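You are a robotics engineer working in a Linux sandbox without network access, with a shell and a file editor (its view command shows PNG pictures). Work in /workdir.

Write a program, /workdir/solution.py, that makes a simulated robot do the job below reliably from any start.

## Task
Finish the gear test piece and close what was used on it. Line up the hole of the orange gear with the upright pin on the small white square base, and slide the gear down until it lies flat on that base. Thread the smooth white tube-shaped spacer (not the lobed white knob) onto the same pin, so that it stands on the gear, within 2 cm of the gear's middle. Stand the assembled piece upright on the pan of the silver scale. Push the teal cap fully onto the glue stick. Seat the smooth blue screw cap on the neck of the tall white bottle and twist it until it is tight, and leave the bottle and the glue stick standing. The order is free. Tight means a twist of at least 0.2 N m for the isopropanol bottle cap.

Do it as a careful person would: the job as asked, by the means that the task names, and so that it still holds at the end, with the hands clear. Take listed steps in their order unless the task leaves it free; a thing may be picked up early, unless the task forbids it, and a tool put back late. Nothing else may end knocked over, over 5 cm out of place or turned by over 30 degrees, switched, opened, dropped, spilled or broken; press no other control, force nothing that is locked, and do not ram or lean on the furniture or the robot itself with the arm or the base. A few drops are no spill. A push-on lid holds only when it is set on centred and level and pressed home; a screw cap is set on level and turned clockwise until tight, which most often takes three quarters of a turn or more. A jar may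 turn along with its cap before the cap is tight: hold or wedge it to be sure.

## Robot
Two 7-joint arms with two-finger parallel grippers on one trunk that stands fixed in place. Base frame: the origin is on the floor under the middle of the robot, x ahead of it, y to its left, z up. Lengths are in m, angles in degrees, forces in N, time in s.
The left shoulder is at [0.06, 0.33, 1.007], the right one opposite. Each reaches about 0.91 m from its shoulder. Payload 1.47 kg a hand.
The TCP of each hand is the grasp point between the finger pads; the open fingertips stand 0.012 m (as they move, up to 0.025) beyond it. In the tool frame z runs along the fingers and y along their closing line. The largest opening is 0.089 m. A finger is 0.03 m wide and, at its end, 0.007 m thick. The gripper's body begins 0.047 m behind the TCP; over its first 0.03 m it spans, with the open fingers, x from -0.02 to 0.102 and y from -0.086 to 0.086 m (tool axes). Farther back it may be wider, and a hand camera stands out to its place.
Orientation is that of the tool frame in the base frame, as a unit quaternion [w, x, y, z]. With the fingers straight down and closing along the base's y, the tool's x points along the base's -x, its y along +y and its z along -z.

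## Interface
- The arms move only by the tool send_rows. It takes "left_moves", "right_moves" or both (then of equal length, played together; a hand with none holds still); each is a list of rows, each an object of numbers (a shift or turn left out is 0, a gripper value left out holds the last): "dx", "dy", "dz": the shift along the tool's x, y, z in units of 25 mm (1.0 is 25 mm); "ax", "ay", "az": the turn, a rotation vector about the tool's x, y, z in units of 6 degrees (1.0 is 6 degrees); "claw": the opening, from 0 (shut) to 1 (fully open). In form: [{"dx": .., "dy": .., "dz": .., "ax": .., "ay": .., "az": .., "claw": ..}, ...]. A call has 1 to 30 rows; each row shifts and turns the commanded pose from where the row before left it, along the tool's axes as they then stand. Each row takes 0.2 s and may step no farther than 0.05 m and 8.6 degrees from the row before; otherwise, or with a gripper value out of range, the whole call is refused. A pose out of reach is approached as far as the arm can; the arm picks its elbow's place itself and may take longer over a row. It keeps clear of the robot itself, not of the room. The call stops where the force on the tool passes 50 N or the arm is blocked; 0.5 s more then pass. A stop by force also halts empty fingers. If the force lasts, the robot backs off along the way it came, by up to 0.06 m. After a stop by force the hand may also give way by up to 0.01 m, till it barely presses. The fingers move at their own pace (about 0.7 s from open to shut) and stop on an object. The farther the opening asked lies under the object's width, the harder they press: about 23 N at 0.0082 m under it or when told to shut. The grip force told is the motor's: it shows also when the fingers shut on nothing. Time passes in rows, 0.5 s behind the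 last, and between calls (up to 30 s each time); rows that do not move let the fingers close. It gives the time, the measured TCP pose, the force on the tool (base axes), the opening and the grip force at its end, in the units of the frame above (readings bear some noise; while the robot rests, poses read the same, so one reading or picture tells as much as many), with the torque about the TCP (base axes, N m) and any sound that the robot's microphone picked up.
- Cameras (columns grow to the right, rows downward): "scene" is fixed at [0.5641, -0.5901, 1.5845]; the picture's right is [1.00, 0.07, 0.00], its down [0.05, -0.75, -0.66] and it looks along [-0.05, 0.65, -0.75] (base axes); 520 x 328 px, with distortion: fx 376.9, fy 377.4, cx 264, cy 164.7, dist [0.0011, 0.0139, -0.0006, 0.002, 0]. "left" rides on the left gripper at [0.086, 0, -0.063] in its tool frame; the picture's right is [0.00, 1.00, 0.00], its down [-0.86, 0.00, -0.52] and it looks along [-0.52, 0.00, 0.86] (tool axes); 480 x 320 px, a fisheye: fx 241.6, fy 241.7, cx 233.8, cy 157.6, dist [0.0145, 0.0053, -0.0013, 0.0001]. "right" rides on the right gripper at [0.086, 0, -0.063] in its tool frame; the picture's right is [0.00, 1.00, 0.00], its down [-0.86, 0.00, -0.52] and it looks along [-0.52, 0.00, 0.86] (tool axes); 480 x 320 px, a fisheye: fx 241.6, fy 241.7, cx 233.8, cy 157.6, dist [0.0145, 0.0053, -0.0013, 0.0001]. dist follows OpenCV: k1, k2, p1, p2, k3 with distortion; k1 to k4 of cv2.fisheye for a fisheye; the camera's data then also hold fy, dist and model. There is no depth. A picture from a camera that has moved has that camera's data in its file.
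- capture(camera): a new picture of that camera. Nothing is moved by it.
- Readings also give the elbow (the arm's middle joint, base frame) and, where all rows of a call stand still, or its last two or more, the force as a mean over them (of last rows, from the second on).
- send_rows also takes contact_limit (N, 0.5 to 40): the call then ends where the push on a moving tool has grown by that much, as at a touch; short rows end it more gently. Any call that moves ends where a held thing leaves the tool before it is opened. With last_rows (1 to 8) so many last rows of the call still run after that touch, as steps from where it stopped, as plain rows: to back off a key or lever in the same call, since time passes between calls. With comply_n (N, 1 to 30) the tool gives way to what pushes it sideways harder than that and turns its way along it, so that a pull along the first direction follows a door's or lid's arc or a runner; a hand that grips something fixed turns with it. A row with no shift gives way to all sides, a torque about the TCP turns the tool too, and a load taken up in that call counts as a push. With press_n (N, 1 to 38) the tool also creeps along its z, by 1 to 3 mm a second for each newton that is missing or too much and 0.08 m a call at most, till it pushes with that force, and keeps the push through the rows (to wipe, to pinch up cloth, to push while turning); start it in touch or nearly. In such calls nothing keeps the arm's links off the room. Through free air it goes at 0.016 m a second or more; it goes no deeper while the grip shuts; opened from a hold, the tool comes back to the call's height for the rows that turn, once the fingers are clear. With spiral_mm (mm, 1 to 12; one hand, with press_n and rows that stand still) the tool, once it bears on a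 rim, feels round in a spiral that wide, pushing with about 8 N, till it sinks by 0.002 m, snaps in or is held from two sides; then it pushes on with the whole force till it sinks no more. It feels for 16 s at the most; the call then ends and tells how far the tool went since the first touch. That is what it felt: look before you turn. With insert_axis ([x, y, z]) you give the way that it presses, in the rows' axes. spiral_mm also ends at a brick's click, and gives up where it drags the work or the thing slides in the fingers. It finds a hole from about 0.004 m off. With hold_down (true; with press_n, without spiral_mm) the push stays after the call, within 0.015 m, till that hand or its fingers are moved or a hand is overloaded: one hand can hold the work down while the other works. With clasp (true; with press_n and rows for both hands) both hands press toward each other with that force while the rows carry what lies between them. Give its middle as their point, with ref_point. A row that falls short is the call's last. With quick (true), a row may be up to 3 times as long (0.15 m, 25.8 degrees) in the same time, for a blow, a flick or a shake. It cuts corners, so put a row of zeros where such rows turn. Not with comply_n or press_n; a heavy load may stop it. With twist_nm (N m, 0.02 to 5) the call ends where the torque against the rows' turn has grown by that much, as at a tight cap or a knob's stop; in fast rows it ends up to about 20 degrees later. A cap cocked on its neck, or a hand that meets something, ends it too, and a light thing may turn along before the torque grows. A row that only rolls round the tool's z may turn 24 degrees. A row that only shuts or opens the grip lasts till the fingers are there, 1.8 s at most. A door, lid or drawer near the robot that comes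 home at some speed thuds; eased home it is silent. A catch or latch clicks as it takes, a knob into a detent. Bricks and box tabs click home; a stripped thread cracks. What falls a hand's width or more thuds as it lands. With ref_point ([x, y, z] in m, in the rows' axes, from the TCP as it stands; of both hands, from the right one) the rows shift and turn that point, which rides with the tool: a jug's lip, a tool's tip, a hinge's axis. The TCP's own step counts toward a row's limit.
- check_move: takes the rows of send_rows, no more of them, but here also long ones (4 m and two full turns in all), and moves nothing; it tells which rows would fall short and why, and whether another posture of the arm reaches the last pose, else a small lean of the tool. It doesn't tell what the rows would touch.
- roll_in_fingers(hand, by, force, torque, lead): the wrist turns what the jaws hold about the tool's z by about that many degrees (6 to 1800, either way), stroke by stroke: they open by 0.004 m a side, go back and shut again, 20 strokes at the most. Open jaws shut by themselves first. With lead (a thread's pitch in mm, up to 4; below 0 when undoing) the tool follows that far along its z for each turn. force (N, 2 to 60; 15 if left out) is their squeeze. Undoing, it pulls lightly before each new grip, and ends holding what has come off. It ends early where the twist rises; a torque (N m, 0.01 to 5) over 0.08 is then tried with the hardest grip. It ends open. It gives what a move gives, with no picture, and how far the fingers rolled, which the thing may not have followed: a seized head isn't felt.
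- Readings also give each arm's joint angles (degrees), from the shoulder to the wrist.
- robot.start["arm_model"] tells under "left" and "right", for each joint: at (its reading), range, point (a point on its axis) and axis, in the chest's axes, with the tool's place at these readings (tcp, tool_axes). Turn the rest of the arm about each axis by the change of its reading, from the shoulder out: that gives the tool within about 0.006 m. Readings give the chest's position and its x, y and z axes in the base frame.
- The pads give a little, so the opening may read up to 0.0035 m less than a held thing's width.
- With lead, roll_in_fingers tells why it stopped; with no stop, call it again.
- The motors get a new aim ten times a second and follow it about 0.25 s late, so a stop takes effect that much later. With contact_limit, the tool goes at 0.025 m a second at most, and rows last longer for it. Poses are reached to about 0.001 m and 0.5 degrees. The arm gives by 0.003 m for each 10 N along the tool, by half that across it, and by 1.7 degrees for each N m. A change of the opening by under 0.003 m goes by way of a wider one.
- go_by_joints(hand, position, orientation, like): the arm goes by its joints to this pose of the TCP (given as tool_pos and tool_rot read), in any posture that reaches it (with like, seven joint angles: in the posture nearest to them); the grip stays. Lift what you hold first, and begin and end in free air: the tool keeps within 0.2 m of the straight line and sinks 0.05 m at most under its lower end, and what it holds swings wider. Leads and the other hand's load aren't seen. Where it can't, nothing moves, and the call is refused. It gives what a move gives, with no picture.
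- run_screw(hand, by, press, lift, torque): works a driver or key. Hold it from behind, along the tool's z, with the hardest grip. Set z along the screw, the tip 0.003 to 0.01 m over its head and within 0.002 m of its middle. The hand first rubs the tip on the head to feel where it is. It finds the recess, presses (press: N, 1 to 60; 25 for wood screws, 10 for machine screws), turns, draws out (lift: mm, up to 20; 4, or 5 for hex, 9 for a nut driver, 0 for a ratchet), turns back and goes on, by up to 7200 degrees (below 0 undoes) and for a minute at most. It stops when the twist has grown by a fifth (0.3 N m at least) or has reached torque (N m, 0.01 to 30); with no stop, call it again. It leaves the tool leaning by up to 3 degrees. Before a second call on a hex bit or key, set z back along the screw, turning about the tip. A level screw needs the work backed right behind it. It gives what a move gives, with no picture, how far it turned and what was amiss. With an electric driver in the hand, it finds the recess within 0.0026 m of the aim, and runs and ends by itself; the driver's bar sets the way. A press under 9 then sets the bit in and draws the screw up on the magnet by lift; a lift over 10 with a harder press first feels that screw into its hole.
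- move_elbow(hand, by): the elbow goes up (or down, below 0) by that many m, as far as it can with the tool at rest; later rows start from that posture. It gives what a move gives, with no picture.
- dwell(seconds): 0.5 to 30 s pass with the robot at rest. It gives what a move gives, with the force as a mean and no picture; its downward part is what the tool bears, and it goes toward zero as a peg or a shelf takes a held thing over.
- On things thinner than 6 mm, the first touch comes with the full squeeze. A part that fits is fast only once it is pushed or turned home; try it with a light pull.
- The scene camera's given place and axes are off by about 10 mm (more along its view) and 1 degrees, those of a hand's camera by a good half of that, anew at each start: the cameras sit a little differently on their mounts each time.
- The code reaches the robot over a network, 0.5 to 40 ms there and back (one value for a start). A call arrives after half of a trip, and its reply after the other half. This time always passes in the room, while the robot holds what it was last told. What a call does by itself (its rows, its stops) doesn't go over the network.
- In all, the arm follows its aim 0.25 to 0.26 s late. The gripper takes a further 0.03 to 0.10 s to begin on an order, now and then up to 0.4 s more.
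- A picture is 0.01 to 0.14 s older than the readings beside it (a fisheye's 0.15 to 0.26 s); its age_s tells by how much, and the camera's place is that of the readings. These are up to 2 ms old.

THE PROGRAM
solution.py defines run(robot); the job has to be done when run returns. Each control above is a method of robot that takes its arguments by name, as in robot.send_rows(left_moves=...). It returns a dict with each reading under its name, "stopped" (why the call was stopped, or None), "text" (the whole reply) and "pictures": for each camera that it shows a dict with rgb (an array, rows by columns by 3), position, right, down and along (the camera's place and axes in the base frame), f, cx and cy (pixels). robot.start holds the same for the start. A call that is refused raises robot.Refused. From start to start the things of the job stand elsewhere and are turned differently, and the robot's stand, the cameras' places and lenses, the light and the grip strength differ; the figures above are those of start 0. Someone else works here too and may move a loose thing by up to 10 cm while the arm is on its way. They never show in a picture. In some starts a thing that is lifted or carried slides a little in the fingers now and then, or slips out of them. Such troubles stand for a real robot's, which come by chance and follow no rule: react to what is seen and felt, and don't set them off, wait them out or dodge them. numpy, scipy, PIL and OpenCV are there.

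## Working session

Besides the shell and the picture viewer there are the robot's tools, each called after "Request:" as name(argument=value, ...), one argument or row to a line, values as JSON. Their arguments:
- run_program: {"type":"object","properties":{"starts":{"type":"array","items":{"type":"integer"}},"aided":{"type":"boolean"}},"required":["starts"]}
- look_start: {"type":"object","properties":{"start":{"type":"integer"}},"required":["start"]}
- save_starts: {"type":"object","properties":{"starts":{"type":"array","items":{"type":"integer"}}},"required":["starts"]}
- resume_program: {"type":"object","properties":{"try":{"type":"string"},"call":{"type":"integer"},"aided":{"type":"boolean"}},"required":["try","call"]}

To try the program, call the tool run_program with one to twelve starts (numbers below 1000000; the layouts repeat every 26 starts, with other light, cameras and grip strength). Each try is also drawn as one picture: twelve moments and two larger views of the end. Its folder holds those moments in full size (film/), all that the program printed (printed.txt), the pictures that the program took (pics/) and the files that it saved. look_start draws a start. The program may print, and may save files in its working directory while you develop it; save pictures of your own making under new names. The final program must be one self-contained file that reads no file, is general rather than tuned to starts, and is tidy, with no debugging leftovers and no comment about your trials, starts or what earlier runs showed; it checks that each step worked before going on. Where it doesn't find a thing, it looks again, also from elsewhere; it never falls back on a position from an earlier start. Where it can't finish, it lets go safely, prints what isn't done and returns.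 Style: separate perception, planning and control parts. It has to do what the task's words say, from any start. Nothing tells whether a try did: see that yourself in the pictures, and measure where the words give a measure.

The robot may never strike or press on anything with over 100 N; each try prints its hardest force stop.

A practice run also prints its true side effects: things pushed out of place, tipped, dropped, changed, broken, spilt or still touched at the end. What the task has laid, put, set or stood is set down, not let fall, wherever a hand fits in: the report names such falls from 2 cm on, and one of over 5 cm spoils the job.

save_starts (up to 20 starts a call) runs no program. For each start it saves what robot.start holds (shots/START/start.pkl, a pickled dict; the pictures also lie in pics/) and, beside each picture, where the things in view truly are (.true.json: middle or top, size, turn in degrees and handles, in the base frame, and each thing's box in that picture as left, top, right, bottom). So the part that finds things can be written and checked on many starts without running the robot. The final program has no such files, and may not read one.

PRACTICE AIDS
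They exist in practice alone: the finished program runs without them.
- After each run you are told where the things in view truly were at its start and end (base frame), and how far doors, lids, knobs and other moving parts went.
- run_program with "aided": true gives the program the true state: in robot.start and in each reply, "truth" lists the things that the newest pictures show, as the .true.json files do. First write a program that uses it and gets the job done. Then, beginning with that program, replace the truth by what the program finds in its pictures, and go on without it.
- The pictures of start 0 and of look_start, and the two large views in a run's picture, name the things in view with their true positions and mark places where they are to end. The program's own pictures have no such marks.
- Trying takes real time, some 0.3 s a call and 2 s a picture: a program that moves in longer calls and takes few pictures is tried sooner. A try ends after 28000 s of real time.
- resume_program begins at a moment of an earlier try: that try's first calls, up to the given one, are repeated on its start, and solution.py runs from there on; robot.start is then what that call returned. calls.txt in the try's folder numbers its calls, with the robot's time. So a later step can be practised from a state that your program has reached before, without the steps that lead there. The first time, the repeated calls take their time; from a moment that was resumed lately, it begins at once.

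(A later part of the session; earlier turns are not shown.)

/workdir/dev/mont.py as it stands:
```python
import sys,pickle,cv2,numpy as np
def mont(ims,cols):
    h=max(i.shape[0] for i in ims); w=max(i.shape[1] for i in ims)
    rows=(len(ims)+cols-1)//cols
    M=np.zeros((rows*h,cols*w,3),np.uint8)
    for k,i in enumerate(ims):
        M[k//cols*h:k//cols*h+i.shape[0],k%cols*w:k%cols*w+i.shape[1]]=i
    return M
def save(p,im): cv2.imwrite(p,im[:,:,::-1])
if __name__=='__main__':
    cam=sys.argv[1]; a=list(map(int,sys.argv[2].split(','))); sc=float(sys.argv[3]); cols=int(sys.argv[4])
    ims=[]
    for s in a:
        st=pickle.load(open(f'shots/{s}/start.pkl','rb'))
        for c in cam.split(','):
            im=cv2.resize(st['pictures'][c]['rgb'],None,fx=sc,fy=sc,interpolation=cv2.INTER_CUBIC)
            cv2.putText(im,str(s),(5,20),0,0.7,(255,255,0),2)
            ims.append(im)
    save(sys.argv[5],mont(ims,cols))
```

```bash
cd /workdir; cat src/p2_plan.py; cat src/p3_ctrl.py
```

```text
# --------------------------------------------------------------------------------------
# Planning: reach, clearance, grasps, routes and free spots
# --------------------------------------------------------------------------------------

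SHOULDERS = {"left": np.array([0.06, 0.33, 1.007]), "right": np.array([0.06, -0.33, 1.007])}
ARM_LENGTH, WRIST_LENGTH, WRIST_OFFSET = 0.649, 0.247, 0.076
SPIN_RANGE = (35.0, 325.0)
TILTS = (0.0, 12.0, -12.0, 22.0, -22.0, 32.0)
RISES = (0.0, 0.02, 0.04, 0.07, 0.10, 0.14, 0.18, 0.22, 0.26, -0.04, -0.08, -0.14)
DETOURS = (0.0, 0.06, -0.06, 0.12, -0.12, 0.2, -0.2)
FINGER_PLAY = 0.018
HIGH_GRIP, STEEPEST_TILT, DRAG_GAP = 0.007, 58.0, 0.08
LOOK_BACK, LOOK_ABOVE, CARRY_ABOVE = 0.04, 0.035, 0.015
ELBOW_ROOM = dict.fromkeys(SHAPES, 0.07) | {"bottle": 0.15, "glue stick": 0.10, "axle": 0.08}
CLUTTER_HEIGHT = 0.038
SAFE_CLEARANCE, AMPLE_CLEARANCE = 0.006, 0.03
HOLD_HEIGHT, HOLD_TILT, HOLD_SHORT, HOLD_RUN_IN = 0.105, -65.0, 0.008, 0.07


def wide_opening(name):
    return min(SHAPES[name].grip_width + FINGER_PLAY, FULL_OPENING)


def box_points(*spans):
    ticks = [np.linspace(low, high, int(abs(high - low) / 0.02) + 2) for low, high in spans]
    return np.array(list(product(*ticks)))


@lru_cache
def hand_points(opening):
    """Points in the tool frame that fill the hand, its camera and the wrist."""
    jaw, tip, knuckle = opening / 2, fingertip_length(opening), 0.053 + 0.37 * opening
    finger = np.vstack([box_points((-0.016, 0.016), (jaw, jaw + 0.007), (tip - 0.012, tip)),
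                        box_points((-0.016, 0.016), (jaw, jaw + 0.014), (-0.03, tip - 0.012)),
                        box_points((-0.018, 0.018), (jaw, knuckle), (-0.065, -0.038))])
    wrist = [(0.052, 0.165), (0.06, 0.19), *product((0.055, 0.11), (0.21, 0.25, 0.29))]
    rings = [circle(radius, 24) - UP * back for radius, back in wrist]
    return np.vstack([finger, finger * [1, -1, 1], *rings,
                      box_points((-0.022, 0.028), (-0.053, 0.053), (-0.07, -0.047)),
                      box_points((-0.036, 0.036), (-0.05, 0.05), (-0.15, -0.09)),
                      box_points((-0.057, -0.04), (-0.017, 0.017), (-0.12, -0.075)),
                      box_points((0.045, 0.11), (-0.015, 0.015), (-0.11, -0.05))])


def azimuth(hand, point):
    away = point - SHOULDERS[hand]
    return np.degrees(np.arctan2(away[1], away[0]))


def spin(hand, pose):
    """The wrist's turn: 180 with the camera on the side away from the shoulder."""
    return (pose.yaw - azimuth(hand, pose.point)) % 360


def unwound(hand, pose):
    """The same pose with the yaw counted so that no turn crosses the wrist's stop."""
    return replace(pose, yaw=azimuth(hand, pose.point) + spin(hand, pose))


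def spare_reach(hand, pose):
    """How much farther the arm could stretch, or fold, at this pose."""
    along = pose.axes[:, 2]
    inward = SHOULDERS[hand] - (pose.point - WRIST_LENGTH * along)
    stretch = np.linalg.norm(inward - WRIST_OFFSET * unit(inward - (inward @ along) * along))
    return min(ARM_LENGTH - stretch, stretch - 0.13)


def reaches(hand, pose, spare):
    return SPIN_RANGE[0] <= spin(hand, pose) <= SPIN_RANGE[1] and spare_reach(hand, pose) > spare


def parking_pose(hand):
    side = 1 if hand == "left" else -1
    return Pose(SHOULDERS[hand] + [0.25, side * 0.22, 0.10], 180.0)


def survey_poses(hand, ahead):
    """Views all over the hand's half of the bench, turned and tilted for the calibration."""
    side = 1 if hand == "left" else -1
    tour = ((0.44, 0.18, 1.07, 40, 0), (0.46, 0.36, 1.03, 90, 0), (0.50, 0.16, 1.03, 120, 10),
            (0.40, 0.20, 1.07, 170, 15), (0.52, 0.15, 1.05, 175, 30), (0.44, 0.38, 1.05, 200, 20),
            (0.45, 0.22, 1.03, 265, 0))
    return [Pose(np.array([x + ahead, side * y, z]), side * yaw, tilt)
            for x, y, z, yaw, tilt in tour]


def grasp_pose(name, foot, yaw, tilt=0.0):
    """The pose at which the shut fingers hold the thing, clear of what it stands on."""
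    shape, lean = SHAPES[name], np.sin(np.radians(tilt))
    tip = foot + UP * (shape.grip_above + 0.016 * abs(lean)) - 0.02 * lean * heading(yaw)
    pose = Pose(tip, yaw, tilt)
    return pose.shifted(-fingertip_length(shape.grip_width) * pose.axes[:, 2])


def look_pose(pose, top, below):
    """A pose over and behind this one that clears a top by what hangs below the TCP."""
    return pose.at_height(top + LOOK_ABOVE + below).shifted(LOOK_BACK * heading(pose.yaw))


def search_poses(hand, point):
    """Poses that look from three sides at the bench under this point, as near as is in reach."""
    inward = unit((SHOULDERS[hand] - point) * [1, 1, 0])
    for turn in (180.0, 100.0, 260.0):
        yaw = azimuth(hand, point) + turn
        pose = Pose(point - 0.05 * heading(yaw), yaw)
        nearer = (pose.shifted(shift * inward) for shift in np.arange(0.0, 0.5, 0.02))
        yield next((pose for pose in nearer if reaches(hand, pose, 0.02)), parking_pose(hand))


def nearest_first(point):
    return sorted(HANDS, key=lambda hand: level_distance(point, SHOULDERS[hand]))


class Planner:
    """Chooses poses and routes from what is known of the scene."""

    def __init__(self, scene):
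        self.scene, self.places = scene, scene.places

    def room(self, points, ignore=()):
        """Each point's distance from the things; nearness to clutter only counts as a drawback."""
        scene = self.scene
        over_clutter = points[..., 2] - scene.height - CLUTTER_HEIGHT
        room = np.maximum(scene.bench.clutter_distance(points), over_clutter).clip(SAFE_CLEARANCE)
        for name in self.places.keys() - scene.carried - set(ignore):
            room = np.minimum(room, scene.distance(name, points))
        return room

    def clearance(self, poses, opening, load=None, ignore=()):
        points = hand_points(round(opening, 3))
        if load:
            points = np.vstack([points, load.points])
        cloud = np.concatenate([pose.point + points @ pose.axes.T for pose in poses])
        return min(self.room(cloud, ignore).min(), AMPLE_CLEARANCE)

    def lifted_clear(self, pose, load):
        """The pose, raised as far as it takes to keep well away from everything."""
        higher = [pose.shifted(UP * rise) for rise in np.arange(0.0, 0.16, 0.02)]
        return max(higher, key=lambda pose: self.clearance([pose], FULL_OPENING, load))

    def best(self, hand, options, name, ignore, wanted_spin=180.0):
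        """Of (work pose, look pose) pairs, the one in reach with the most room, or None."""
        rated, spare = [], 0.004 if self.scene.carried else 0.008
        for work, look in options:
            above = work.at_height(look.point[2])
            if not all(reaches(hand, pose, spare) for pose in (work, above, look)):
                continue
            poses = (work, work.towards(above, 0.5), above, look)
            room = self.clearance(poses, wide_opening(name), ignore=ignore)
            if room >= SAFE_CLEARANCE:
                rated.append((room - 4e-5 * abs(spin(hand, work) - wanted_spin), work, look))
        return max(rated, key=lambda option: option[0])[1:] if rated else None

    def underneath(self, foot):
        return ["scale"] if self.scene.ground(foot)[2] > self.scene.height else []

    def grasp(self, hand, name, tilt=0.0, wanted_spin=180.0):
        """The best (grasp pose, look pose) for picking the thing up, or None."""
        place, pile = self.places[name], self.scene.pile(name)
        yaws = place.yaw + np.arange(0, 360, 90.0 if name == "axle" else 10.0)
        top, below = max(map(self.scene.top, pile)), fingertip_length(wide_opening(name))
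        ignore = pile + self.underneath(place.foot)
        for lift in (0.0, HIGH_GRIP) if name == "spacer" else (0.0,):
            grasps = [grasp_pose(name, place.foot + UP * lift, yaw, tilt) for yaw in yaws]
            options = [(grasp, look_pose(grasp, top, below)) for grasp in grasps]
            if plan := self.best(hand, options, name, ignore, wanted_spin):
                return plan
        return None

    def righting(self, hand, spacer):
        """A grasp on a spacer that leans or lies, and the load that it makes, or None.

        A lying one is taken at one end, which the tool's tilt then turns upward. Let go within
        45 degrees of upright, it rocks onto its foot.
        """
        lying, ignore = spacer.lean > LYING_LEAN, ["spacer", *self.underneath(spacer.middle)]
        foot = spacer.middle - UP * (0.015 if lying else 0.0125 - HIGH_GRIP)
        skews = (0,) if lying else (0, 30, -30, 60, -60, 90)
        for skew, tilt in product(skews, (-22.0, -12.0, 0.0) if lying else TILTS):
            grasps = [grasp_pose("spacer", foot - 0.01 * lying * heading(yaw), yaw, tilt)
                      for yaw in (spacer.yaw + skew, spacer.yaw + skew + 180)]
            options = [(grasp, grasp.shifted(UP * 0.05)) for grasp in grasps]
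            if plan := self.best(hand, options, "spacer", ignore):
                upright = replace(plan[0], tilt=min(tilt + 65.0, STEEPEST_TILT) if lying else tilt)
                held = (spacer.middle - plan[0].point) @ plan[0].axes - 0.016 * UP @ upright.axes
                return plan[0], Load("spacer", held, upright.tilt)
        return None

    def delivery(self, hand, load, foot, top, ignore=()):
        """The best (pose, look pose) for bringing the load's foot to this point, or None."""
        poses = [load.pose_for(foot, yaw) for yaw in np.arange(0, 360, 10.0)]
        options = [(pose, look_pose(pose, top, load.below)) for pose in poses]
        return self.best(hand, options, load.name,
                         [*ignore, *self.scene.pile(load.name), *self.underneath(foot)])

    def seating(self, hand, load):
        scene, carrier = self.scene, SEATS[load.name][0]
        return self.delivery(hand, load, scene.seat(load.name), scene.top(carrier),
                             ignore=scene.pile(carrier))

    def weighing(self, hand, load):
        """The piece goes to the pan's middle in one low, straight move."""
        pan = self.scene.ground(self.places["scale"].foot)
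        plan = self.delivery(hand, load, pan, pan[2])
        return plan and (plan[0], plan[0].shifted(UP * CARRY_ABOVE))

    def drag(self, hand, middle):
        """The (grasp, end) poses for drawing the piece from the scale by its spacer, or None."""
        scene, pile = self.scene, self.scene.pile("axle")
        foot = middle - UP * (0.0125 - HIGH_GRIP)
        outward = scene.away_from_scale(foot)
        yaw = np.degrees(np.arctan2(outward[1], outward[0]))
        gap = max(DRAG_GAP - scene.beside("scale", foot), 0.02)
        base = scene.ground(foot) + circle(SHAPES["axle"].radius)
        shifts = [gap / np.cos(np.radians(swing)) * heading(yaw + swing)
                  for swing in (0, 25, -25, 45, -45)]
        rooms = [min(self.room(base + shift, pile + ["scale"]).min(), 0.02) for shift in shifts]
        shift = shifts[np.argmax(rooms - 0.02 * np.array(shifts)[:, 0])]
        for skew, tilt in product((0, 30, -30), TILTS):
            grasps = [grasp_pose("spacer", foot, yaw + skew + turn, tilt) for turn in (0, 180)]
            options = [(grasp, grasp.shifted(shift + UP * 0.05)) for grasp in grasps]
            if plan := self.best(hand, options, "spacer", pile):
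                return plan[0], plan[0].shifted(shift)
        return None

    def one_handed(self, name, deliver, tilts):
        """A (hand, tilt) with which one hand can both pick the thing and deliver it."""
        place = self.places[name]
        for tilt, hand in product(tilts, nearest_first(place.foot)):
            plan = self.grasp(hand, name, tilt)
            if plan and deliver(hand, Load.taken(name, place, plan[0])):
                return hand, tilt
        return None

    def hindrance(self, name, stuck):
        """The movable pile that crowds the thing most, by its bottom, or None."""
        others = {self.scene.pile(other)[0] for other in self.places} - {"scale", name, *stuck}
        crowding = {other: max(ELBOW_ROOM[name], ELBOW_ROOM[other])
                    - level_distance(self.places[other].foot, self.places[name].foot)
                    for other in others}
        too_near = [other for other in others if crowding[other] > 0]
        return max(too_near, key=crowding.get, default=None)

    def holds(self, hand):
        """Side grasps on the bottle's body as (pose, run-in pose), the roomiest first."""
        foot, rated = self.places["bottle"].foot, []
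        for swing in (30, 45, 60, 75, 90, -30, -45, -60, -75, -90):
            yaw = azimuth(hand, foot) + swing
            hold = Pose(foot + UP * HOLD_HEIGHT - HOLD_SHORT * heading(yaw), yaw, HOLD_TILT)
            run_in = hold.shifted(-HOLD_RUN_IN * heading(yaw))
            room = self.clearance((hold, run_in), FULL_OPENING, ignore=self.scene.pile("bottle"))
            behind = hold.point - 0.3 * heading(yaw)
            crowding = max(0.0, 0.4 - level_distance(behind, SHOULDERS[other_hand(hand)]))
            if spare_reach(hand, hold) > 0.004 and room >= SAFE_CLEARANCE:
                rated.append((room - 2e-4 * abs(abs(swing) - 45) - 0.2 * crowding, hold, run_in))
        return [option[1:] for option in sorted(rated, key=lambda option: -option[0])]

    def free_spot(self, name, near, hands):
        """The roomy spot on the bench nearest to a point that these hands reach with ease."""
        shape, own = SHAPES[name], self.scene.pile(name)
        spots = self.scene.bench.spots(shape.radius + 0.03)
        spots = spots[self.room(spots, own) > shape.radius + 0.025]
        spots = spots[self.room(spots + UP * 0.07, own + ["scale"]) >= AMPLE_CLEARANCE]
        for other in self.places.keys() - {"scale", *own}:
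            apart = max(ELBOW_ROOM[name], ELBOW_ROOM[other])
            spots = spots[level_distance(spots, self.places[other].foot) > apart]
        for spot in spots[np.argsort(level_distance(spots, near))]:
            over = Pose(spot + UP * (shape.height + 0.05), 0.0)
            if all(spare_reach(hand, over) > 0.035 for hand in hands):
                return spot
        raise Trouble(f"there is no room for the {name}")

    def route(self, hand, start, goal, opening, load, level):
        """Waypoints from start to goal: up, across as near the wanted level as is clear, down."""
        start, goal = unwound(hand, start), unwound(hand, goal)
        aside = np.cross(UP, unit((goal.point - start.point) * [1, 1, 0]))
        options = sorted(product(RISES, DETOURS), key=lambda pair: 3 * abs(pair[0]) + abs(pair[1]))
        best = (-np.inf, [goal])
        for rise, detour in options:
            first = start.at_height(max(level + rise, start.point[2]))
            last = goal.at_height(max(level + rise, goal.point[2]))
            via = first.towards(last, 0.5).shifted(detour * aside)
            if min(spare_reach(hand, pose) for pose in (first, via, last)) < 0.002:
                continue
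            if detour and not self.scene.bench.is_under(via.point):
                continue
            count = int(max(np.linalg.norm(first.point - via.point) / 0.015,
                            abs(via.yaw - first.yaw) / 8)) + 2
            poses = [a.towards(b, share) for a, b in ((first, via), (via, last))
                     for share in np.linspace(0, 1, count)]
            room = self.clearance(poses, opening, load)
            if room > best[0]:
                best = (room, [first, via, last, goal])
            if room >= 0.012:
                break
        return best[1]


# --------------------------------------------------------------------------------------
# Control: rows for the arms, gentle contact, the fingers and the cameras
# --------------------------------------------------------------------------------------

ROW_SHIFT, ROW_TURN, ROWS_PER_CALL = 0.025, 6.0, 29
STILL = {"dx": 0.0}
TOUCH = 4.0
USUAL_POSTURE = [0.0, -32.0, -28.0, 119.0, -14.0, 90.0, -25.0]


class Arms:
    """Moves the hands through poses and reads them back."""

    def __init__(self, robot):
        self.robot = robot
        self.readings = robot.start
        self.corrections = {}
        for hand in HANDS:
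            self.align(hand, robot.start["pictures"][hand])

    def call(self, control, **arguments):
        try:
            reply = getattr(self.robot, control)(**arguments)
        except self.robot.Refused as refusal:
            raise Trouble(f"{control} was refused: {refusal}") from refusal
        if "left_tool_pos" in reply:
            self.readings = reply
        return reply

    def read_frame(self, hand):
        turn = Rotation.from_quat(np.roll(self.readings[f"{hand}_tool_rot"], -1))
        return np.array(self.readings[f"{hand}_tool_pos"]), turn.as_matrix()

    def align(self, hand, picture):
        """Count the tool's pose from now on in the frame in which the pictures are placed."""
        point, axes = self.read_frame(hand)
        seen_point, seen_axes = tool_frame_of(picture)
        self.corrections[hand] = (seen_point - point, seen_axes @ axes.T)

    def frame(self, hand):
        (point, axes), (shift, turn) = self.read_frame(hand), self.corrections[hand]
        return point + shift, turn @ axes

    def pose(self, hand):
        point, axes = self.frame(hand)
        yaw, tilt = np.degrees(np.arctan2([-axes[0, 1], axes[2, 0]], [axes[1, 1], -axes[2, 2]]))
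        return unwound(hand, Pose(point, yaw, tilt))

    def opening(self, hand):
        return self.readings[f"{hand}_width"]

    def picture(self, hand):
        self.call("dwell", seconds=0.5)
        picture = self.call("capture", camera=hand)["pictures"][hand]
        self.align(hand, picture)
        return picture

    def rows(self, hand, waypoints, step=0.035):
        point, axes = self.frame(hand)
        start, rows = self.pose(hand), []
        for goal in (unwound(hand, waypoint) for waypoint in waypoints):
            turn = np.hypot(goal.yaw - start.yaw, goal.tilt - start.tilt)
            count = int(max(np.linalg.norm(goal.point - start.point) / step, turn / 7.5)) + 1
            for pose in (start.towards(goal, (k + 1) / count) for k in range(count)):
                shift = (pose.point - point) @ axes / ROW_SHIFT
                roll = Rotation.from_matrix(axes.T @ pose.axes).as_rotvec(degrees=True) / ROW_TURN
                rows.append(dict(zip(("dx", "dy", "dz", "ax", "ay", "az"),
                                     map(float, (*shift, *roll)))))
                point, axes = pose.point, pose.axes
            start = goal
        return rows

    def play(self, rows_by_hand, **options):
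        """Send the rows of one or both hands; returns why they were stopped, or None."""
        count = max(map(len, rows_by_hand.values()))
        for first in range(0, count, ROWS_PER_CALL):
            size = min(ROWS_PER_CALL, count - first) + 1
            moves = {f"{hand}_moves": (rows[first:first + size - 1] + [STILL] * size)[:size]
                     for hand, rows in rows_by_hand.items()}
            stopped = self.call("send_rows", **moves, **options)["stopped"]
            if stopped:
                return stopped
        return None

    def move(self, routes, step=0.035):
        """Take each hand along its waypoints through free air."""
        stopped = self.play({hand: self.rows(hand, route, step) for hand, route in routes.items()})
        if stopped:
            raise Trouble(f"the move was stopped: {stopped}")
        for hand, route in routes.items():
            if np.linalg.norm(self.pose(hand).point - route[-1].point) > 0.01:
                raise Trouble(f"the {hand} hand fell short of its aim")

    def is_tangled(self, hand):
        """Whether the wrist has flipped over or a joint is at its stop."""
        angles = np.array(self.readings[f"{hand}_joint angles"])
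        low, high = np.transpose(self.robot.start["arm_model"][hand]["range"])
        return angles[5] < 0 or np.min([angles - low, high - angles]) < 8

    def swing_to(self, hand, pose):
        """Go to the pose by the joints, into the arm's usual posture."""
        turn = np.roll(Rotation.from_matrix(pose.axes).as_quat(), 1)
        self.call("go_by_joints", hand=hand, position=pose.point.tolist(),
                  orientation=turn.tolist(), like=USUAL_POSTURE)

    def can_follow(self, hand, route):
        rows = self.rows(hand, route, step=0.2)
        merged = self.call("check_move", **{f"{hand}_moves": rows[:30]})
        return len(rows) <= 30 and not any("fall short" in key for key in merged)

    def settle(self, hand, pose):
        """Work off the last millimetre that a move leaves."""
        for _ in range(5):
            error = pose.point - self.pose(hand).point
            if np.linalg.norm(error[:2]) < 0.0004 and abs(error[2]) < 0.0007:
                return
            self.move({hand: [pose.shifted(-0.2 * error)]})

    def feel_towards(self, hand, pose):
        """Go slowly until the pose or a touch; returns whether it touched."""
        return bool(self.play({hand: self.rows(hand, [pose], 0.003)}, contact_limit=TOUCH))

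    def height_over(self, hand, pose):
        return self.pose(hand).point[2] - pose.point[2]

    def press(self, hand, force):
        """Push along the fingers for a moment; returns the sounds that were heard."""
        self.play({hand: [STILL] * 10}, press_n=force)
        return str(self.readings.get("heard", ""))

    def set_opening(self, hand, opening):
        self.call("send_rows", **{f"{hand}_moves": [{"claw": float(opening / FULL_OPENING)}]})

    def holds(self, hand, width):
        return abs(self.opening(hand) - width) < 0.004 and self.readings[f"{hand}_finger_force"] > 5

    def wind(self, hand, angle):
        """Roll the tool clockwise about its fingers."""
        self.play({hand: [{"az": angle / ROW_TURN}]})

    def twist(self, hand):
        """The torque about the vertical between the hand and what it holds."""
        samples = [self.call("dwell", seconds=0.5)[f"{hand}_wrist_torque"][2] for _ in range(3)]
        return abs(np.mean(samples))
```

```bash
cd /workdir; sed -n 1,290p src/p4_job.py
```

```text
# --------------------------------------------------------------------------------------
# Skills: looking for things, going to them, picking them up and putting them down
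# --------------------------------------------------------------------------------------

FREE_STEP, CARRY_STEP = 0.035, 0.018

# A move that is to end at a touch aims this far beyond it.
OVERSHOOT = 0.01

# The fingers are asked to stop wider than the gear, so that a base that slips from them
# does not leave them closed on the parts above it.
BASE_GRIP = 0.0555


class Skills:
    def __init__(self, robot):
        self.start = robot.start
        self.arms = Arms(robot)
        self.cameras = Cameras()
        self.scene = self.planner = None
        self.loads = dict.fromkeys(HANDS)
        self.doubtful = set(SHAPES)

    # ---- looking ----

    def view(self, hand):
        return self.cameras.view(hand, self.arms.picture(hand), self.arms.opening(hand))

    def tour(self, ahead):
        views = []
        for poses in zip(*(survey_poses(hand, ahead) for hand in HANDS)):
            self.arms.move({hand: [pose] for hand, pose in zip(HANDS, poses)})
            views += [self.view(hand) for hand in HANDS]
        return views

    def survey(self):
        """Calibrate the cameras and find all things, with a second round for any not found."""
        views = [self.cameras.view(hand, self.start["pictures"][hand], FULL_OPENING)
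                 for hand in HANDS]
        views += self.tour(0.0)
        scene = Scene(self.cameras.calibrate(views))
        names = sorted(SHAPES, key=lambda name: name != "scale")
        missing = [name for name in names if not scene.recognise(name, views)]
        if missing:
            views += self.tour(-0.06)
            missing = [name for name in missing if not scene.recognise(name, views)]
        scene.bench = Bench(scene, views)
        self.scene, self.planner, self.doubtful = scene, Planner(scene), set(missing)

    def observe(self, hand, name):
        """Measure the thing from where the hand is; returns the view, or None if it has gone."""
        view, load = self.view(hand), self.loads[hand]
        covers = [solid(load.name, load.place_at(self.arms.pose(hand)).foot)] if load else []
        place, quality = self.scene.locate(name, view, covers)
        if quality < GOOD_FIT:
            return None
        self.scene.move(name, place)
        return view

    def expect(self, hand, name, tolerance=0.004):
        """See that the thing stands where it is thought to."""
        place, quality = self.scene.locate(name, self.view(hand))
        astray = level_distance(place.foot, self.scene.places[name].foot)
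        if quality < FAIR_FIT or astray > tolerance:
            self.doubtful.add(name)
            raise Trouble(f"the {name} is not where it should be")

    def search(self, name):
        """Look for the thing from three sides of its last place, and then all over the bench."""
        self.doubtful.add(name)
        if not (name in self.scene.places and self.search_nearby(name)):
            self.unload()
            for hand in HANDS:
                self.park(hand)
            if not self.scene.recognise(name, self.tour(0.02)):
                raise Trouble(f"the {name} is nowhere to be seen")
        self.doubtful -= set(self.scene.pile(name))

    def search_nearby(self, name):
        foot, views = self.scene.confirmed.get(name, self.scene.places[name].foot), []
        hand = max(nearest_first(foot), key=lambda hand: bool(self.loads[hand]))
        self.park(other_hand(hand))
        height = max(self.scene.height + 0.18, self.scene.top(name) + 0.09)
        for pose in search_poses(hand, np.array([*foot[:2], height])):
            self.travel(hand, self.planner.lifted_clear(pose, self.loads[hand]))
            views.append(self.view(hand))
            if len(views) > 1 and self.scene.recognise(name, views, foot):
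                return True
        if "spacer" in self.scene.pile(name):
            pinned = self.scene.seated("spacer")
            attitudes = PINNED_ATTITUDES if pinned else LOOSE_ATTITUDES
            spacer = self.scene.find_askew(views, foot, attitudes)
            if spacer and pinned:
                self.draw_from_scale(spacer.middle)
            elif spacer:
                self.stand_up(spacer)
        return False

    # ---- moving ----

    def nearest_hands(self, name):
        foot = self.scene.places[name].foot
        return sorted(HANDS, key=lambda hand: level_distance(self.arms.pose(hand).point, foot))

    def holding(self, hand):
        return self.arms.holds(hand, SHAPES[self.loads[hand].name].grip_width)

    def go(self, hand, route):
        """Follow the waypoints, more slowly with a load, and see that the load is still held."""
        load = self.loads[hand]
        self.arms.move({hand: route}, CARRY_STEP if load else FREE_STEP)
        if load and not self.holding(hand):
            raise Trouble(f"the {load.name} slipped from the fingers")

    def travel(self, hand, goal):
        load = self.loads[hand]
        level = goal.point[2] if load else self.scene.height + 0.135
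        self.go(hand, self.planner.route(hand, self.arms.pose(hand), goal, self.arms.opening(hand),
                                         load, level))

    def park(self, hand):
        if np.linalg.norm(self.arms.pose(hand).point - parking_pose(hand).point) > 0.02:
            self.travel(hand, parking_pose(hand))

    def rise(self, hand, height):
        pose = self.arms.pose(hand)
        if pose.point[2] < height:
            self.arms.play({hand: self.arms.rows(hand, [pose.at_height(height)], CARRY_STEP)})

    def untangle(self):
        """Take an arm that is in an awkward posture high over the bench and out of it."""
        for hand in filter(self.arms.is_tangled, HANDS):
            self.rise(hand, parking_pose(hand).point[2])
            self.arms.swing_to(hand, parking_pose(hand))

    def approach(self, hand, name, plan):
        """Go and look at the thing until it is where the plan expects; returns pose and view."""
        for _ in range(4):
            poses, expected = plan(), self.scene.places[name].foot
            if not poses:
                raise Trouble(f"the {hand} hand cannot get at the {name}")
            self.travel(hand, poses[1])
            view = self.observe(hand, name)
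            if view is None:
                self.scene.refuted[name].append(expected)
                self.search(name)
            elif level_distance(self.scene.places[name].foot, expected) < 0.006:
                return poses[0], view
        raise Trouble(f"the {name} is not where it was seen")

    def confirm(self, hand, name):
        """Step back and see that the thing stands where it was put, by the top of its pile."""
        uppermost = self.scene.pile(name)[-1]
        below = fingertip_length(self.arms.opening(hand))
        look = look_pose(self.arms.pose(hand), self.scene.top(uppermost), below)
        self.arms.play({hand: self.arms.rows(hand, [look])})
        self.expect(hand, uppermost, 0.008)

    # ---- picking up and putting down ----

    def pick(self, hand, name, tilt=0.0, wanted_spin=180.0):
        self.park(other_hand(hand))
        self.arms.set_opening(hand, wide_opening(name))
        plan = partial(self.planner.grasp, hand, name, tilt, wanted_spin)
        grasp, _ = self.approach(hand, name, plan)
        self.grip(hand, name, grasp)
        if name in SEATS:
            self.loads[hand] = measure_load(self.loads[hand], self.view(hand))

    def grip(self, hand, name, planned):
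        """From the look pose, go down on the thing and shut the fingers on it."""
        arms, scene = self.arms, self.scene
        place, yaw = scene.places[name], planned.yaw
        if name == "axle":
            yaw += (place.yaw - yaw + 45) % 90 - 45
        grasp = grasp_pose(name, place.foot, yaw, planned.tilt).at_height(planned.point[2])
        hover = grasp.at_height(max(map(scene.top, scene.pile(name))) + 0.03)
        self.go(hand, [grasp.at_height(arms.pose(hand).point[2]), hover])
        self.expect(hand, name)
        if name == "axle":
            grasp = self.feel_for_ground(hand, grasp)
        elif arms.feel_towards(hand, grasp) and arms.height_over(hand, grasp) > 0.003:
            raise Trouble(f"the fingers met something at the {name}")
        arms.settle(hand, grasp)
        arms.set_opening(hand, BASE_GRIP if name == "axle" else 0.0)
        if not arms.holds(hand, SHAPES[name].grip_width):
            arms.set_opening(hand, wide_opening(name))
            raise Trouble(f"the fingers missed the {name}")
        load = Load.taken(name, place, arms.pose(hand))
        self.loads[hand] = replace(load, foot=load.foot * [1, 0, 1])
        scene.carried = set(scene.pile(name))

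    def feel_for_ground(self, hand, grasp):
        """The grasp at which the shut fingertips just clear the ground beside the thin base."""
        swing = fingertip_length(BASE_SIDE) - fingertip_length(self.arms.opening(hand))
        touch = grasp.shifted(swing * grasp.axes[:, 2])
        self.go(hand, [grasp.shifted(UP * 0.012)])
        touched = self.arms.feel_towards(hand, touch.shifted(-UP * OVERSHOOT))
        if not touched or self.arms.height_over(hand, touch) > 0.003:
            raise Trouble("the fingers did not find the ground beside the axle")
        return grasp.shifted(UP * (self.arms.height_over(hand, touch) + 0.0005))

    def release(self, hand, foot):
        """Open the fingers, note where the load now stands and lift the hand clear of it."""
        load, pose = self.loads[hand], self.arms.pose(hand)
        self.arms.set_opening(hand, wide_opening(load.name))
        self.loads[hand], self.scene.carried = None, set()
        self.scene.move(load.name, Place(foot, load.place_at(pose).yaw))
        self.rise(hand, max(map(self.scene.top, self.scene.pile(load.name))) + 0.035)

    def ground_under_load(self, hand):
        return self.scene.ground(self.loads[hand].place_at(self.arms.pose(hand)).foot)

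    def set_down(self, hand, pose):
        """Lower the load until the ground bears it, let go, and see that it stands."""
        name = self.loads[hand].name
        self.go(hand, [pose.at_height(self.arms.pose(hand).point[2]), pose.shifted(UP * 0.012)])
        touched = self.arms.feel_towards(hand, pose.shifted(-UP * OVERSHOOT))
        if not touched or self.arms.height_over(hand, pose) > 0.008:
            raise Trouble(f"the {name} did not come down on the ground")
        self.release(hand, self.ground_under_load(hand))
        self.confirm(hand, name)

    def put_aside(self, hand, hands, above=CARRY_ABOVE):
        """Put the load down on the nearest roomy spot that these hands reach."""
        load = self.loads[hand]
        spot = self.planner.free_spot(load.name, self.ground_under_load(hand), hands)
        plan = self.planner.delivery(hand, load, spot, spot[2])
        if not plan:
            raise Trouble(f"there is no room to put the {load.name} down")
        self.travel(hand, plan[0].shifted(UP * above))
        self.set_down(hand, plan[0])

    def unload(self):
        for hand in HANDS:
            if self.loads[hand]:
                self.put_aside(hand, [hand])

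    def pinch_spacer(self, plan):
        """Take the spacer with the nearest hand that has a plan; returns the hand and its plan."""
        arms = self.arms
        self.unload()
        plans = {hand: plan(hand) for hand in self.nearest_hands("spacer")}
        hand = next((hand for hand in plans if plans[hand]), None)
        if not hand:
            raise Trouble("no hand can get at the spacer")
        grasp = plans[hand][0]
        self.park(other_hand(hand))
        arms.set_opening(hand, wide_opening("spacer"))
        self.travel(hand, grasp.shifted(UP * 0.05))
        if not arms.feel_towards(hand, grasp) or arms.height_over(hand, grasp) < 0.005:
            arms.set_opening(hand, 0.0)
        if not arms.holds(hand, SHAPES["spacer"].grip_width):
            arms.set_opening(hand, wide_opening("spacer"))
            raise Trouble("the fingers missed the spacer")
        return hand, plans[hand]

    def stand_up(self, spacer):
        """Set a spacer that leans or lies upright on a free spot."""
        self.scene.places["spacer"] = Place(spacer.middle - UP * SHAPES["spacer"].height / 2)
        plan = partial(self.planner.righting, spacer=spacer)
        if not any(map(plan, HANDS)):
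            self.make_room("spacer")
            raise Trouble("room had to be made at the spacer")
        hand, (_, load) = self.pinch_spacer(plan)
        self.loads[hand], self.scene.carried = load, {"spacer"}
        self.put_aside(hand, HANDS, 0.04)
        raise Trouble("the spacer had to be stood up")

    def draw_from_scale(self, middle):
        """Free a piece that leans on the scale or stands too near it, by its spacer's middle."""
        self.doubtful.add("axle")
        self.scene.move("axle", Place(self.scene.ground(middle)))
        hand, (grasp, end) = self.pinch_spacer(partial(self.planner.drag, middle=middle))
        self.arms.feel_towards(hand, end)
        self.arms.set_opening(hand, wide_opening("spacer"))
        self.rise(hand, grasp.point[2] + 0.05)
        raise Trouble("the piece had to be drawn away from the scale")

    def make_room(self, name, stuck=()):
        other = self.planner.hindrance(name, stuck)
        if not other:
            raise Trouble(f"no hand can get at the {name}")
        self.relocate(other, (*stuck, name))

    def relocate(self, name, stuck=()):
        """Move the thing to where both hands reach it, or else something that is in its way."""
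        self.unload()
        places = self.scene.places
        choice = self.planner.one_handed(name, lambda hand, load: True, TILTS)
```

```bash
cd /workdir; sed -n 290,560p src/p4_job.py; cat src/dev_wrap.py src/dev_fault.py; cat dev/fault.sh
```

```text
        choice = self.planner.one_handed(name, lambda hand, load: True, TILTS)
        if choice:
            self.pick(choice[0], name, choice[1])
            self.put_aside(choice[0], HANDS)
        elif (name == "axle" and self.scene.seated("spacer") and "scale" in places
              and 0.0 < self.scene.beside("scale", places["axle"].foot) < DRAG_GAP - 0.02):
            self.draw_from_scale(places["spacer"].foot + UP * SHAPES["spacer"].height / 2)
        else:
            self.make_room(name, stuck)

    def fetch(self, name, deliver, tilts=(0.0,)):
        """Get the thing into a hand that can deliver it, moving it nearer first if need be."""
        for hand, load in self.loads.items():
            if load and load.name == name and deliver(hand, load):
                return hand
        self.unload()
        for _ in range(3):
            choice = self.planner.one_handed(name, deliver, tilts)
            if choice:
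                self.pick(choice[0], name, choice[1])
                return choice[0]
            self.relocate(name)
        raise Trouble(f"no hand can deliver the {name}")

    def note_lost_loads(self):
        for hand, load in self.loads.items():
            if load and not self.holding(hand):
                self.doubtful.add(load.name)
                self.release(hand, self.ground_under_load(hand))


# --------------------------------------------------------------------------------------
# The job: every step is looked at beforehand, checked afterwards and tried again if need be
# --------------------------------------------------------------------------------------

ATTEMPTS = 8

# A part that sticks is tried again along a spiral, which reaches this far from the aim.
PECKS = [share * heading(137.5 * count) for count, share in enumerate(np.linspace(0.0, 1.0, 15))]
PECK_REACH = {"gear": 0.004, "spacer": 0.004, "glue cap": 0.0022, "bottle cap": 0.0028}
SLIDE_PUSH, GLUE_CAP_PUSH = 5.0, 11.0
TIGHT_TWIST = 0.3
THREAD_START, FULL_SPIN = 100.0, 300.0


class Job(Skills):
    def __init__(self, robot):
        super().__init__(robot)
        self.holder = None

    # ---- putting a part on its carrier ----

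    def bring_over_carrier(self, part, usable=lambda hand: True):
        """Fetch the part and line it up; returns the hand and the pose at which it will be home."""
        def deliver(hand, load):
            return self.planner.seating(hand, load) and usable(hand)

        carrier, nominal = SEATS[part][0], Load.taken(part, Place(UP), grasp_pose(part, UP, 0.0))
        if not any(deliver(hand, nominal) for hand in HANDS):
            self.relocate(carrier)
        hand = self.fetch(part, deliver)
        pose, view = self.approach(hand, carrier,
                                   lambda: self.planner.seating(hand, self.loads[hand]))
        self.loads[hand] = measure_load(self.loads[hand], view)
        home = self.loads[hand].pose_for(self.scene.seat(part), pose.yaw)
        self.go(hand, [home.at_height(self.arms.pose(hand).point[2]), self.over_rim(part, home)])
        self.loads[hand] = measure_load(self.loads[hand], self.view(hand))
        return hand, self.loads[hand].pose_for(self.scene.seat(part), pose.yaw)

    @staticmethod
    def over_rim(part, home):
        carrier, height = SEATS[part]
        return home.shifted(UP * (SHAPES[carrier].height - height + 0.005))

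    def lower_home(self, hand, home, slack):
        """Feel the load down its carrier, trying again close by wherever it sticks."""
        arms, part = self.arms, self.loads[hand].name
        for peck in PECKS:
            aim = home.shifted(PECK_REACH[part] * peck)
            arms.settle(hand, self.over_rim(part, aim))
            if not arms.feel_towards(hand, aim.shifted(-UP * OVERSHOOT)):
                self.doubtful.add(SEATS[part][0])
                raise Trouble(f"there is nothing under the {part}")
            inside = arms.height_over(hand, self.over_rim(part, home)) < -0.009
            if inside and arms.height_over(hand, home) > slack:
                arms.press(hand, SLIDE_PUSH)
            if not self.holding(hand):
                raise Trouble(f"the {part} slipped from the fingers")
            if arms.height_over(hand, home) <= slack:
                return
            self.go(hand, [arms.pose(hand).at_height(self.over_rim(part, home).point[2])])
        self.unload()
        raise Trouble(f"the {part} does not go onto the {SEATS[part][0]}")

    def leave_seated(self, hand):
        part = self.loads[hand].name
        self.release(hand, self.scene.seat(part))
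        self.confirm(hand, part)

    # ---- the test piece ----

    def finish_piece(self):
        scene = self.scene
        for part in ("gear", "spacer"):
            if not scene.seated(part):
                hand, home = self.bring_over_carrier(part)
                self.lower_home(hand, home, 0.0035)
                self.leave_seated(hand)
        off_middle = level_distance(scene.places["axle"].foot, scene.places["scale"].foot)
        if scene.carried or off_middle > 0.025:
            hand = self.fetch("axle", self.planner.weighing, TILTS)
            pose, _ = self.approach(hand, "scale",
                                    lambda: self.planner.weighing(hand, self.loads[hand]))
            self.set_down(hand, pose)
        for part in ("gear", "spacer"):
            if not scene.seated(part):
                raise Trouble(f"the {part} has come off the pin")

    # ---- the glue stick ----

    def take_seated(self, part, hands, wanted_spin=180.0):
        for hand in hands:
            if self.planner.grasp(hand, part, 0.0, wanted_spin):
                self.pick(hand, part, 0.0, wanted_spin)
                return hand
        raise Trouble(f"no hand can get at the {part}")

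    def cap_glue_stick(self):
        arms = self.arms
        if self.scene.seated("glue cap"):
            hand = self.take_seated("glue cap", self.nearest_hands("glue stick"))
            home = arms.pose(hand)
        else:
            hand, home = self.bring_over_carrier("glue cap")
            self.lower_home(hand, home, 0.005)
        arms.press(hand, SLIDE_PUSH)
        snapped = arms.press(hand, GLUE_CAP_PUSH) or arms.press(hand, 1.6 * GLUE_CAP_PUSH)
        if not snapped and arms.height_over(hand, home) > 0.002:
            raise Trouble("the glue cap did not go home")
        self.leave_seated(hand)

    # ---- the bottle ----

    def hold_bottle(self, hand):
        """Take the bottle's body from the side, while the other hand's camera watches its cap."""
        arms = self.arms
        arms.set_opening(hand, FULL_OPENING)
        for hold, run_in in self.planner.holds(hand):
            above = run_in.shifted(-0.03 * heading(hold.yaw)).at_height(hold.point[2] + 0.08)
            route = [above.at_height(above.point[2] + 0.05), above, run_in]
            if arms.can_follow(hand, route + [hold]):
                break
        else:
            raise Trouble("no hand can hold the bottle")
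        self.holder = (hand, route[::-1])
        arms.move({hand: route})
        self.expect(other_hand(hand), "bottle cap")
        touched = arms.feel_towards(hand, hold)
        if touched and level_distance(arms.pose(hand).point, hold.point) > 0.004:
            raise Trouble("the fingers met the bottle")
        arms.set_opening(hand, 0.0)
        if not arms.holds(hand, 2 * SHAPES["bottle"].radius):
            raise Trouble("the fingers missed the bottle")

    def free_bottle(self):
        if self.holder:
            (hand, route), self.holder = self.holder, None
            self.arms.set_opening(hand, FULL_OPENING)
            self.arms.move({hand: route + [parking_pose(hand)]}, 0.025)

    def turn_cap(self, hand, angle):
        """Turn clockwise about the bottle's axis, pressing lightly; returns whether it got hard."""
        start, axis = self.arms.pose(hand), self.scene.places["bottle"].foot
        angle = min(angle, spin(hand, start) - SPIN_RANGE[0])
        route = [Pose(axis + yaw_turn(-turn) @ (start.point - axis), start.yaw - turn)
                 for turn in np.arange(7.0, angle, 7.0)]
        return bool(route and self.arms.play({hand: self.arms.rows(hand, route)},
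                                             press_n=SLIDE_PUSH, twist_nm=TIGHT_TWIST))

    def bears_twist(self, hand):
        """Wind on a little at a time; returns whether the cap holds well over the twist asked."""
        for _ in range(8):
            self.arms.wind(hand, 0.5)
            if self.arms.twist(hand) > TIGHT_TWIST:
                return True
        return False

    def cap_bottle(self):
        def usable(hand):
            return self.planner.holds(other_hand(hand))

        def plan(hand):
            return self.planner.grasp(hand, "bottle cap", 0.0, FULL_SPIN)

        if not self.scene.seated("bottle cap"):
            hand, home = self.bring_over_carrier("bottle cap", usable)
            self.lower_home(hand, home, 0.005)
            self.turn_cap(hand, THREAD_START)
            self.leave_seated(hand)
        hands = [hand for hand in self.nearest_hands("bottle") if plan(hand) and usable(hand)]
        if not hands:
            self.relocate("bottle")
            raise Trouble("the bottle had to be moved to be held")
        hand = hands[0]
        self.park(other_hand(hand))
        self.arms.set_opening(hand, wide_opening("bottle cap"))
        for _ in range(4):
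            if not self.holder:
                self.approach(hand, "bottle cap", lambda: plan(hand))
                self.hold_bottle(other_hand(hand))
            self.grip(hand, "bottle cap", self.approach(hand, "bottle cap", lambda: plan(hand))[0])
            tight = self.turn_cap(hand, 360.0) and self.bears_twist(hand)
            self.release(hand, self.scene.seat("bottle cap"))
            if tight:
                self.free_bottle()
                return self.confirm(hand, "bottle cap")
        raise Trouble("the bottle cap does not get tight")

    # ---- the whole ----

    def recover(self):
        """Let go of what stands by itself, and take note of anything that has been lost."""
        for hand, load in self.loads.items():
            if load and self.scene.seated(load.name):
                self.release(hand, self.scene.seat(load.name))
        self.free_bottle()
        self.note_lost_loads()
        self.untangle()

    def attempt(self, step, things):
        """Try a step until it works; after repeated trouble all its things are sought anew."""
        for count in range(ATTEMPTS):
            try:
                self.recover()
                if count and count % 3 == 0:
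                    self.doubtful |= set(things)
                for name in things:
                    if name in self.doubtful and name not in self.scene.carried:
                        self.search(name)
                step()
                return True
            except Trouble as trouble:
                print(f"Trouble: {trouble}")
        return False

    def withdraw(self):
        """Put down whatever is still held and take both hands out of the way."""
        for action in (self.recover, self.unload, *(partial(self.park, hand) for hand in HANDS)):
            try:
                action()
            except Trouble as trouble:
                print(f"Trouble: {trouble}")

    def run(self):
        steps = (("the test piece, assembled and on the scale", self.finish_piece,
                  ("scale", "axle", "gear", "spacer")),
                 ("the cap on the glue stick", self.cap_glue_stick, ("glue cap", "glue stick")),
                 ("the cap tight on the bottle", self.cap_bottle, ("bottle cap", "bottle")))
        try:
            self.survey()
        except Trouble as trouble:
            print(f"Nothing is done, as the bench could not be surveyed: {trouble}")
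            return
        for title, step, things in steps:
            print(f"{'Done' if self.attempt(step, things) else 'Not done'}: {title}")
        self.withdraw()


def run(robot):
    Job(robot).run()

# ---- development wrapper
import pickle as _pk, traceback as _tb, sys as _sys
np.set_printoptions(precision=2,suppress=True,linewidth=200)
TN={'printed gear':'gear','printed spacer':'spacer','printed test axle':'axle','glue stick':'glue stick','glue stick cap':'glue cap','isopropanol bottle':'bottle','isopropanol bottle cap':'bottle cap','kitchen scale pan':'scale'}
TRUE={}; ROBOT=[]; LOG=[]; NOTES=[]
def note(*a,loud=False):
    NOTES.append('   # '+' '.join(map(str,a)))
    if loud: _pr(len(LOG),*a)
def _truth(r):
    t=r.get('truth') or []
    for x in (t if isinstance(t,list) else t['things']):
        if x['name'] in TN and not(x['name']=='printed gear' and (x['size'][0]<.045 or x['centre'][0]>.84)): TRUE[TN[x['name']]]=x
class _Spy:
    def __init__(s,r): s.r=r; s.start=r.start; s.Refused=r.Refused; _truth(r.start)
    def __getattr__(s,n):
        def f(**k):
            fr=_sys._getframe(1); st=[]
            while fr: st.append(fr.f_code.co_name); fr=fr.f_back
            st=[x for x in st[::-1] if x not in('call','play','<lambda>','<listcomp>','<module>')]; st=st[st.index('_main')+2:] if '_main' in st else st
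            r=getattr(s.r,n)(**k); _truth(r); LOG.append((n,k,r,st))
            hs=[h for h in HANDS if h+'_moves' in k]
            line=f"{len(LOG)} {n} {'/'.join(st)} "+str({a:b for a,b in k.items() if 'moves' not in a} or '')
            if n=='send_rows':
                for h in hs: line+=f" | {h[0]} t{r['clock']} {r[h+'_tool_pos']} F{r[h+'_force']} Tz{r[h+'_wrist_torque'][2]} w{r[h+'_width']} j7 {r[h+'_joint angles'][6]}"
                line+=f" {r.get('heard') or ''} {r['stopped'] or ''}"
            if n=='check_move': line+=r['text'][:300]
            if n!='dwell' or 'twist' in st: NOTES.append(line+(str([r[h+'_wrist_torque'] for h in HANDS]) if n=='dwell' else ''))
            return r
        return f
_ml=measure_load
def measure_load(load,view):
    n=_ml(load,view); t=TRUE.get(load.name); raw=_ml(replace(load,seen=None),view).seen
    tt=((np.r_[t['centre'][:2],t['foot_top_z'][0]]-view.tool_point)@view.tool_axes-load.foot)*1e3 if t else ''
    note('in hand',load.name,'first' if load.seen is None else 'later',None if raw is None else (raw-(load.foot if load.seen is None else load.seen))*1e3,'true',tt,loud=raw is None or (load.seen is not None and n.foot is not load.foot))
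    return n
_me=measure
def measure(look,foot,views,reach,covers=()):
    name=[k for k in LOOKS if LOOKS[k].rings is look.rings][0]
    p,q=_me(look,foot,views,reach,covers); note('measure',name,len(views),f'q {q:.2f}',(p.foot*1e3).round(1),(p.foot-foot)[:2]*1e3,loud=reach==.008 and q<.5)
    return p,q
_fa=Scene.find_askew
def _fa2(s,v,a,at):
    r=_fa(s,v,a,at); t=TRUE.get('spacer')
    note('askew',r and ((r.middle*1e3).round(),round(r.yaw),r.lean),t and (t['centre'],t.get('tilt')),loud=True); return r
Scene.find_askew=_fa2
_pr=print
def print(*a):
    NOTES.append('   ! '+' '.join(map(str,a)))
    if not str(a[0]).startswith('Done'): _pr(len(LOG),*[str(x)[:110 if 'Trouble:' in str(x)[:9] else 2000] for x in a])
_real=run
def _main(r): _real(r)
def run(robot):
    spy=_Spy(robot); ROBOT.append(spy)
    try: _main(spy)
    except Exception: print(_tb.format_exc()[-900:])
    finally:
        _pk.dump((robot.start,LOG),open('log.pkl','wb')); open('notes.txt','w').write('\n'.join(NOTES)+'\n')

# ---- development only: drop a load on purpose, to practise the recovery
_go=Skills.go; _done=[]
def _go2(self,hand,route):
    load=self.loads[hand]
    if load and load.name==FAULT and not _done and len(route)>2:
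        rng=np.random.default_rng(int(abs(self.start['left_tool_pos'][0])*1e4)+int(self.start['pictures']['left']['rgb'].sum()))
        P=[a.towards(b,s) for a,b in zip(route[:2],route[1:3]) for s in np.linspace(0,1,60)]
        if FAULT=='axle':
            d=rng.uniform(-.004,.048); k=next((i for i,p in enumerate(P) if self.scene.beside('scale',load.place_at(p).foot)<d),None)
        else: d=k=int(rng.uniform(10,119))
        if k is not None:
            _done.append(1); note('FAULT',d,loud=True)
            _go(self,hand,[route[0]]+([route[1]] if k>=60 else [])+[P[k]])
            self.arms.set_opening(hand,SHAPES[FAULT].grip_width+.008); raise Trouble('dropped on purpose')
    _go(self,hand,route)
Skills.go=_go2
_att=Job.attempt
def _att2(self,step,things): return _att(self,step,things) if FAULT in things else True
Job.attempt=_att2
#!/bin/bash
cd /workdir; dev/build.sh; echo "FAULT='$1'" >> solution.py; cat src/dev_fault.py >> solution.py; python -m py_compile solution.py
```

```bash
cd /workdir; cat dev/pics.py | head -30; OMP_NUM_THREADS=1 python - <<'E'
from PIL import Image
fs=['runs/033_start2014/pics/%d_left.png'%k for k in (167,173,176,180)]+['runs/033_start2018/pics/%d_left.png'%k for k in (204,208)]
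im=Image.new('RGB',(480*3,640))
for i,f in enumerate(fs): im.paste(Image.open(f).convert('RGB'),(480*(i%3),320*(i//3)))
im.save('/tmp/a.png')
E
cat runs/033_start2014/printed.txt | cut -c1-200; tail -60 runs/033_start2014/calls.txt | cut -c1-160 | head -5; grep -n "held thing" runs/033_start201[48]/calls.txt | cut -c1-300
```

```text
import sys,pickle; sys.path.insert(0,'/workdir/dev')
from mont import *
# usage: out scale cols run:call,call ...
ims=[]
for a in sys.argv[4:]:
    run,cs=a.split(':'); s,log=pickle.load(open(f'/workdir/runs/{run}/log.pkl','rb'))
    for c in map(int,cs.split(',')):
        n,k,r,st=log[c-1]; im=r['pictures'][k['camera']]['rgb']; sc=float(sys.argv[2])
        im=cv2.resize(im,(int(480*sc),int(320*sc)),interpolation=cv2.INTER_CUBIC).copy(); cv2.putText(im,f'{run[4:]} {c}',(5,20),0,.6,(255,255,0),2); ims.append(im)
save(sys.argv[1],mont(ims,int(sys.argv[3])))
Done: the test piece, assembled and on the scale
Trouble: the move was stopped: stopped in row 14 (left hand): the held thing left the tool; the commanded pose is now the measured one
Trouble: the glue cap is nowhere to be seen
Trouble: the glue cap is nowhere to be seen
Trouble: the glue cap is nowhere to be seen
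Trouble: the glue cap is nowhere to be seen
Trouble: the glue cap is nowhere to be seen
Trouble: the glue cap is nowhere to be seen
Trouble: the glue cap is nowhere to be seen
Not done: the cap on the glue stick
Done: the cap tight on the bottle
490 605.9 s send_rows
491 608.0 s send_rows
492 611.5 s send_rows
493 612.8 s send_rows
494 614.0 s send_rows
```

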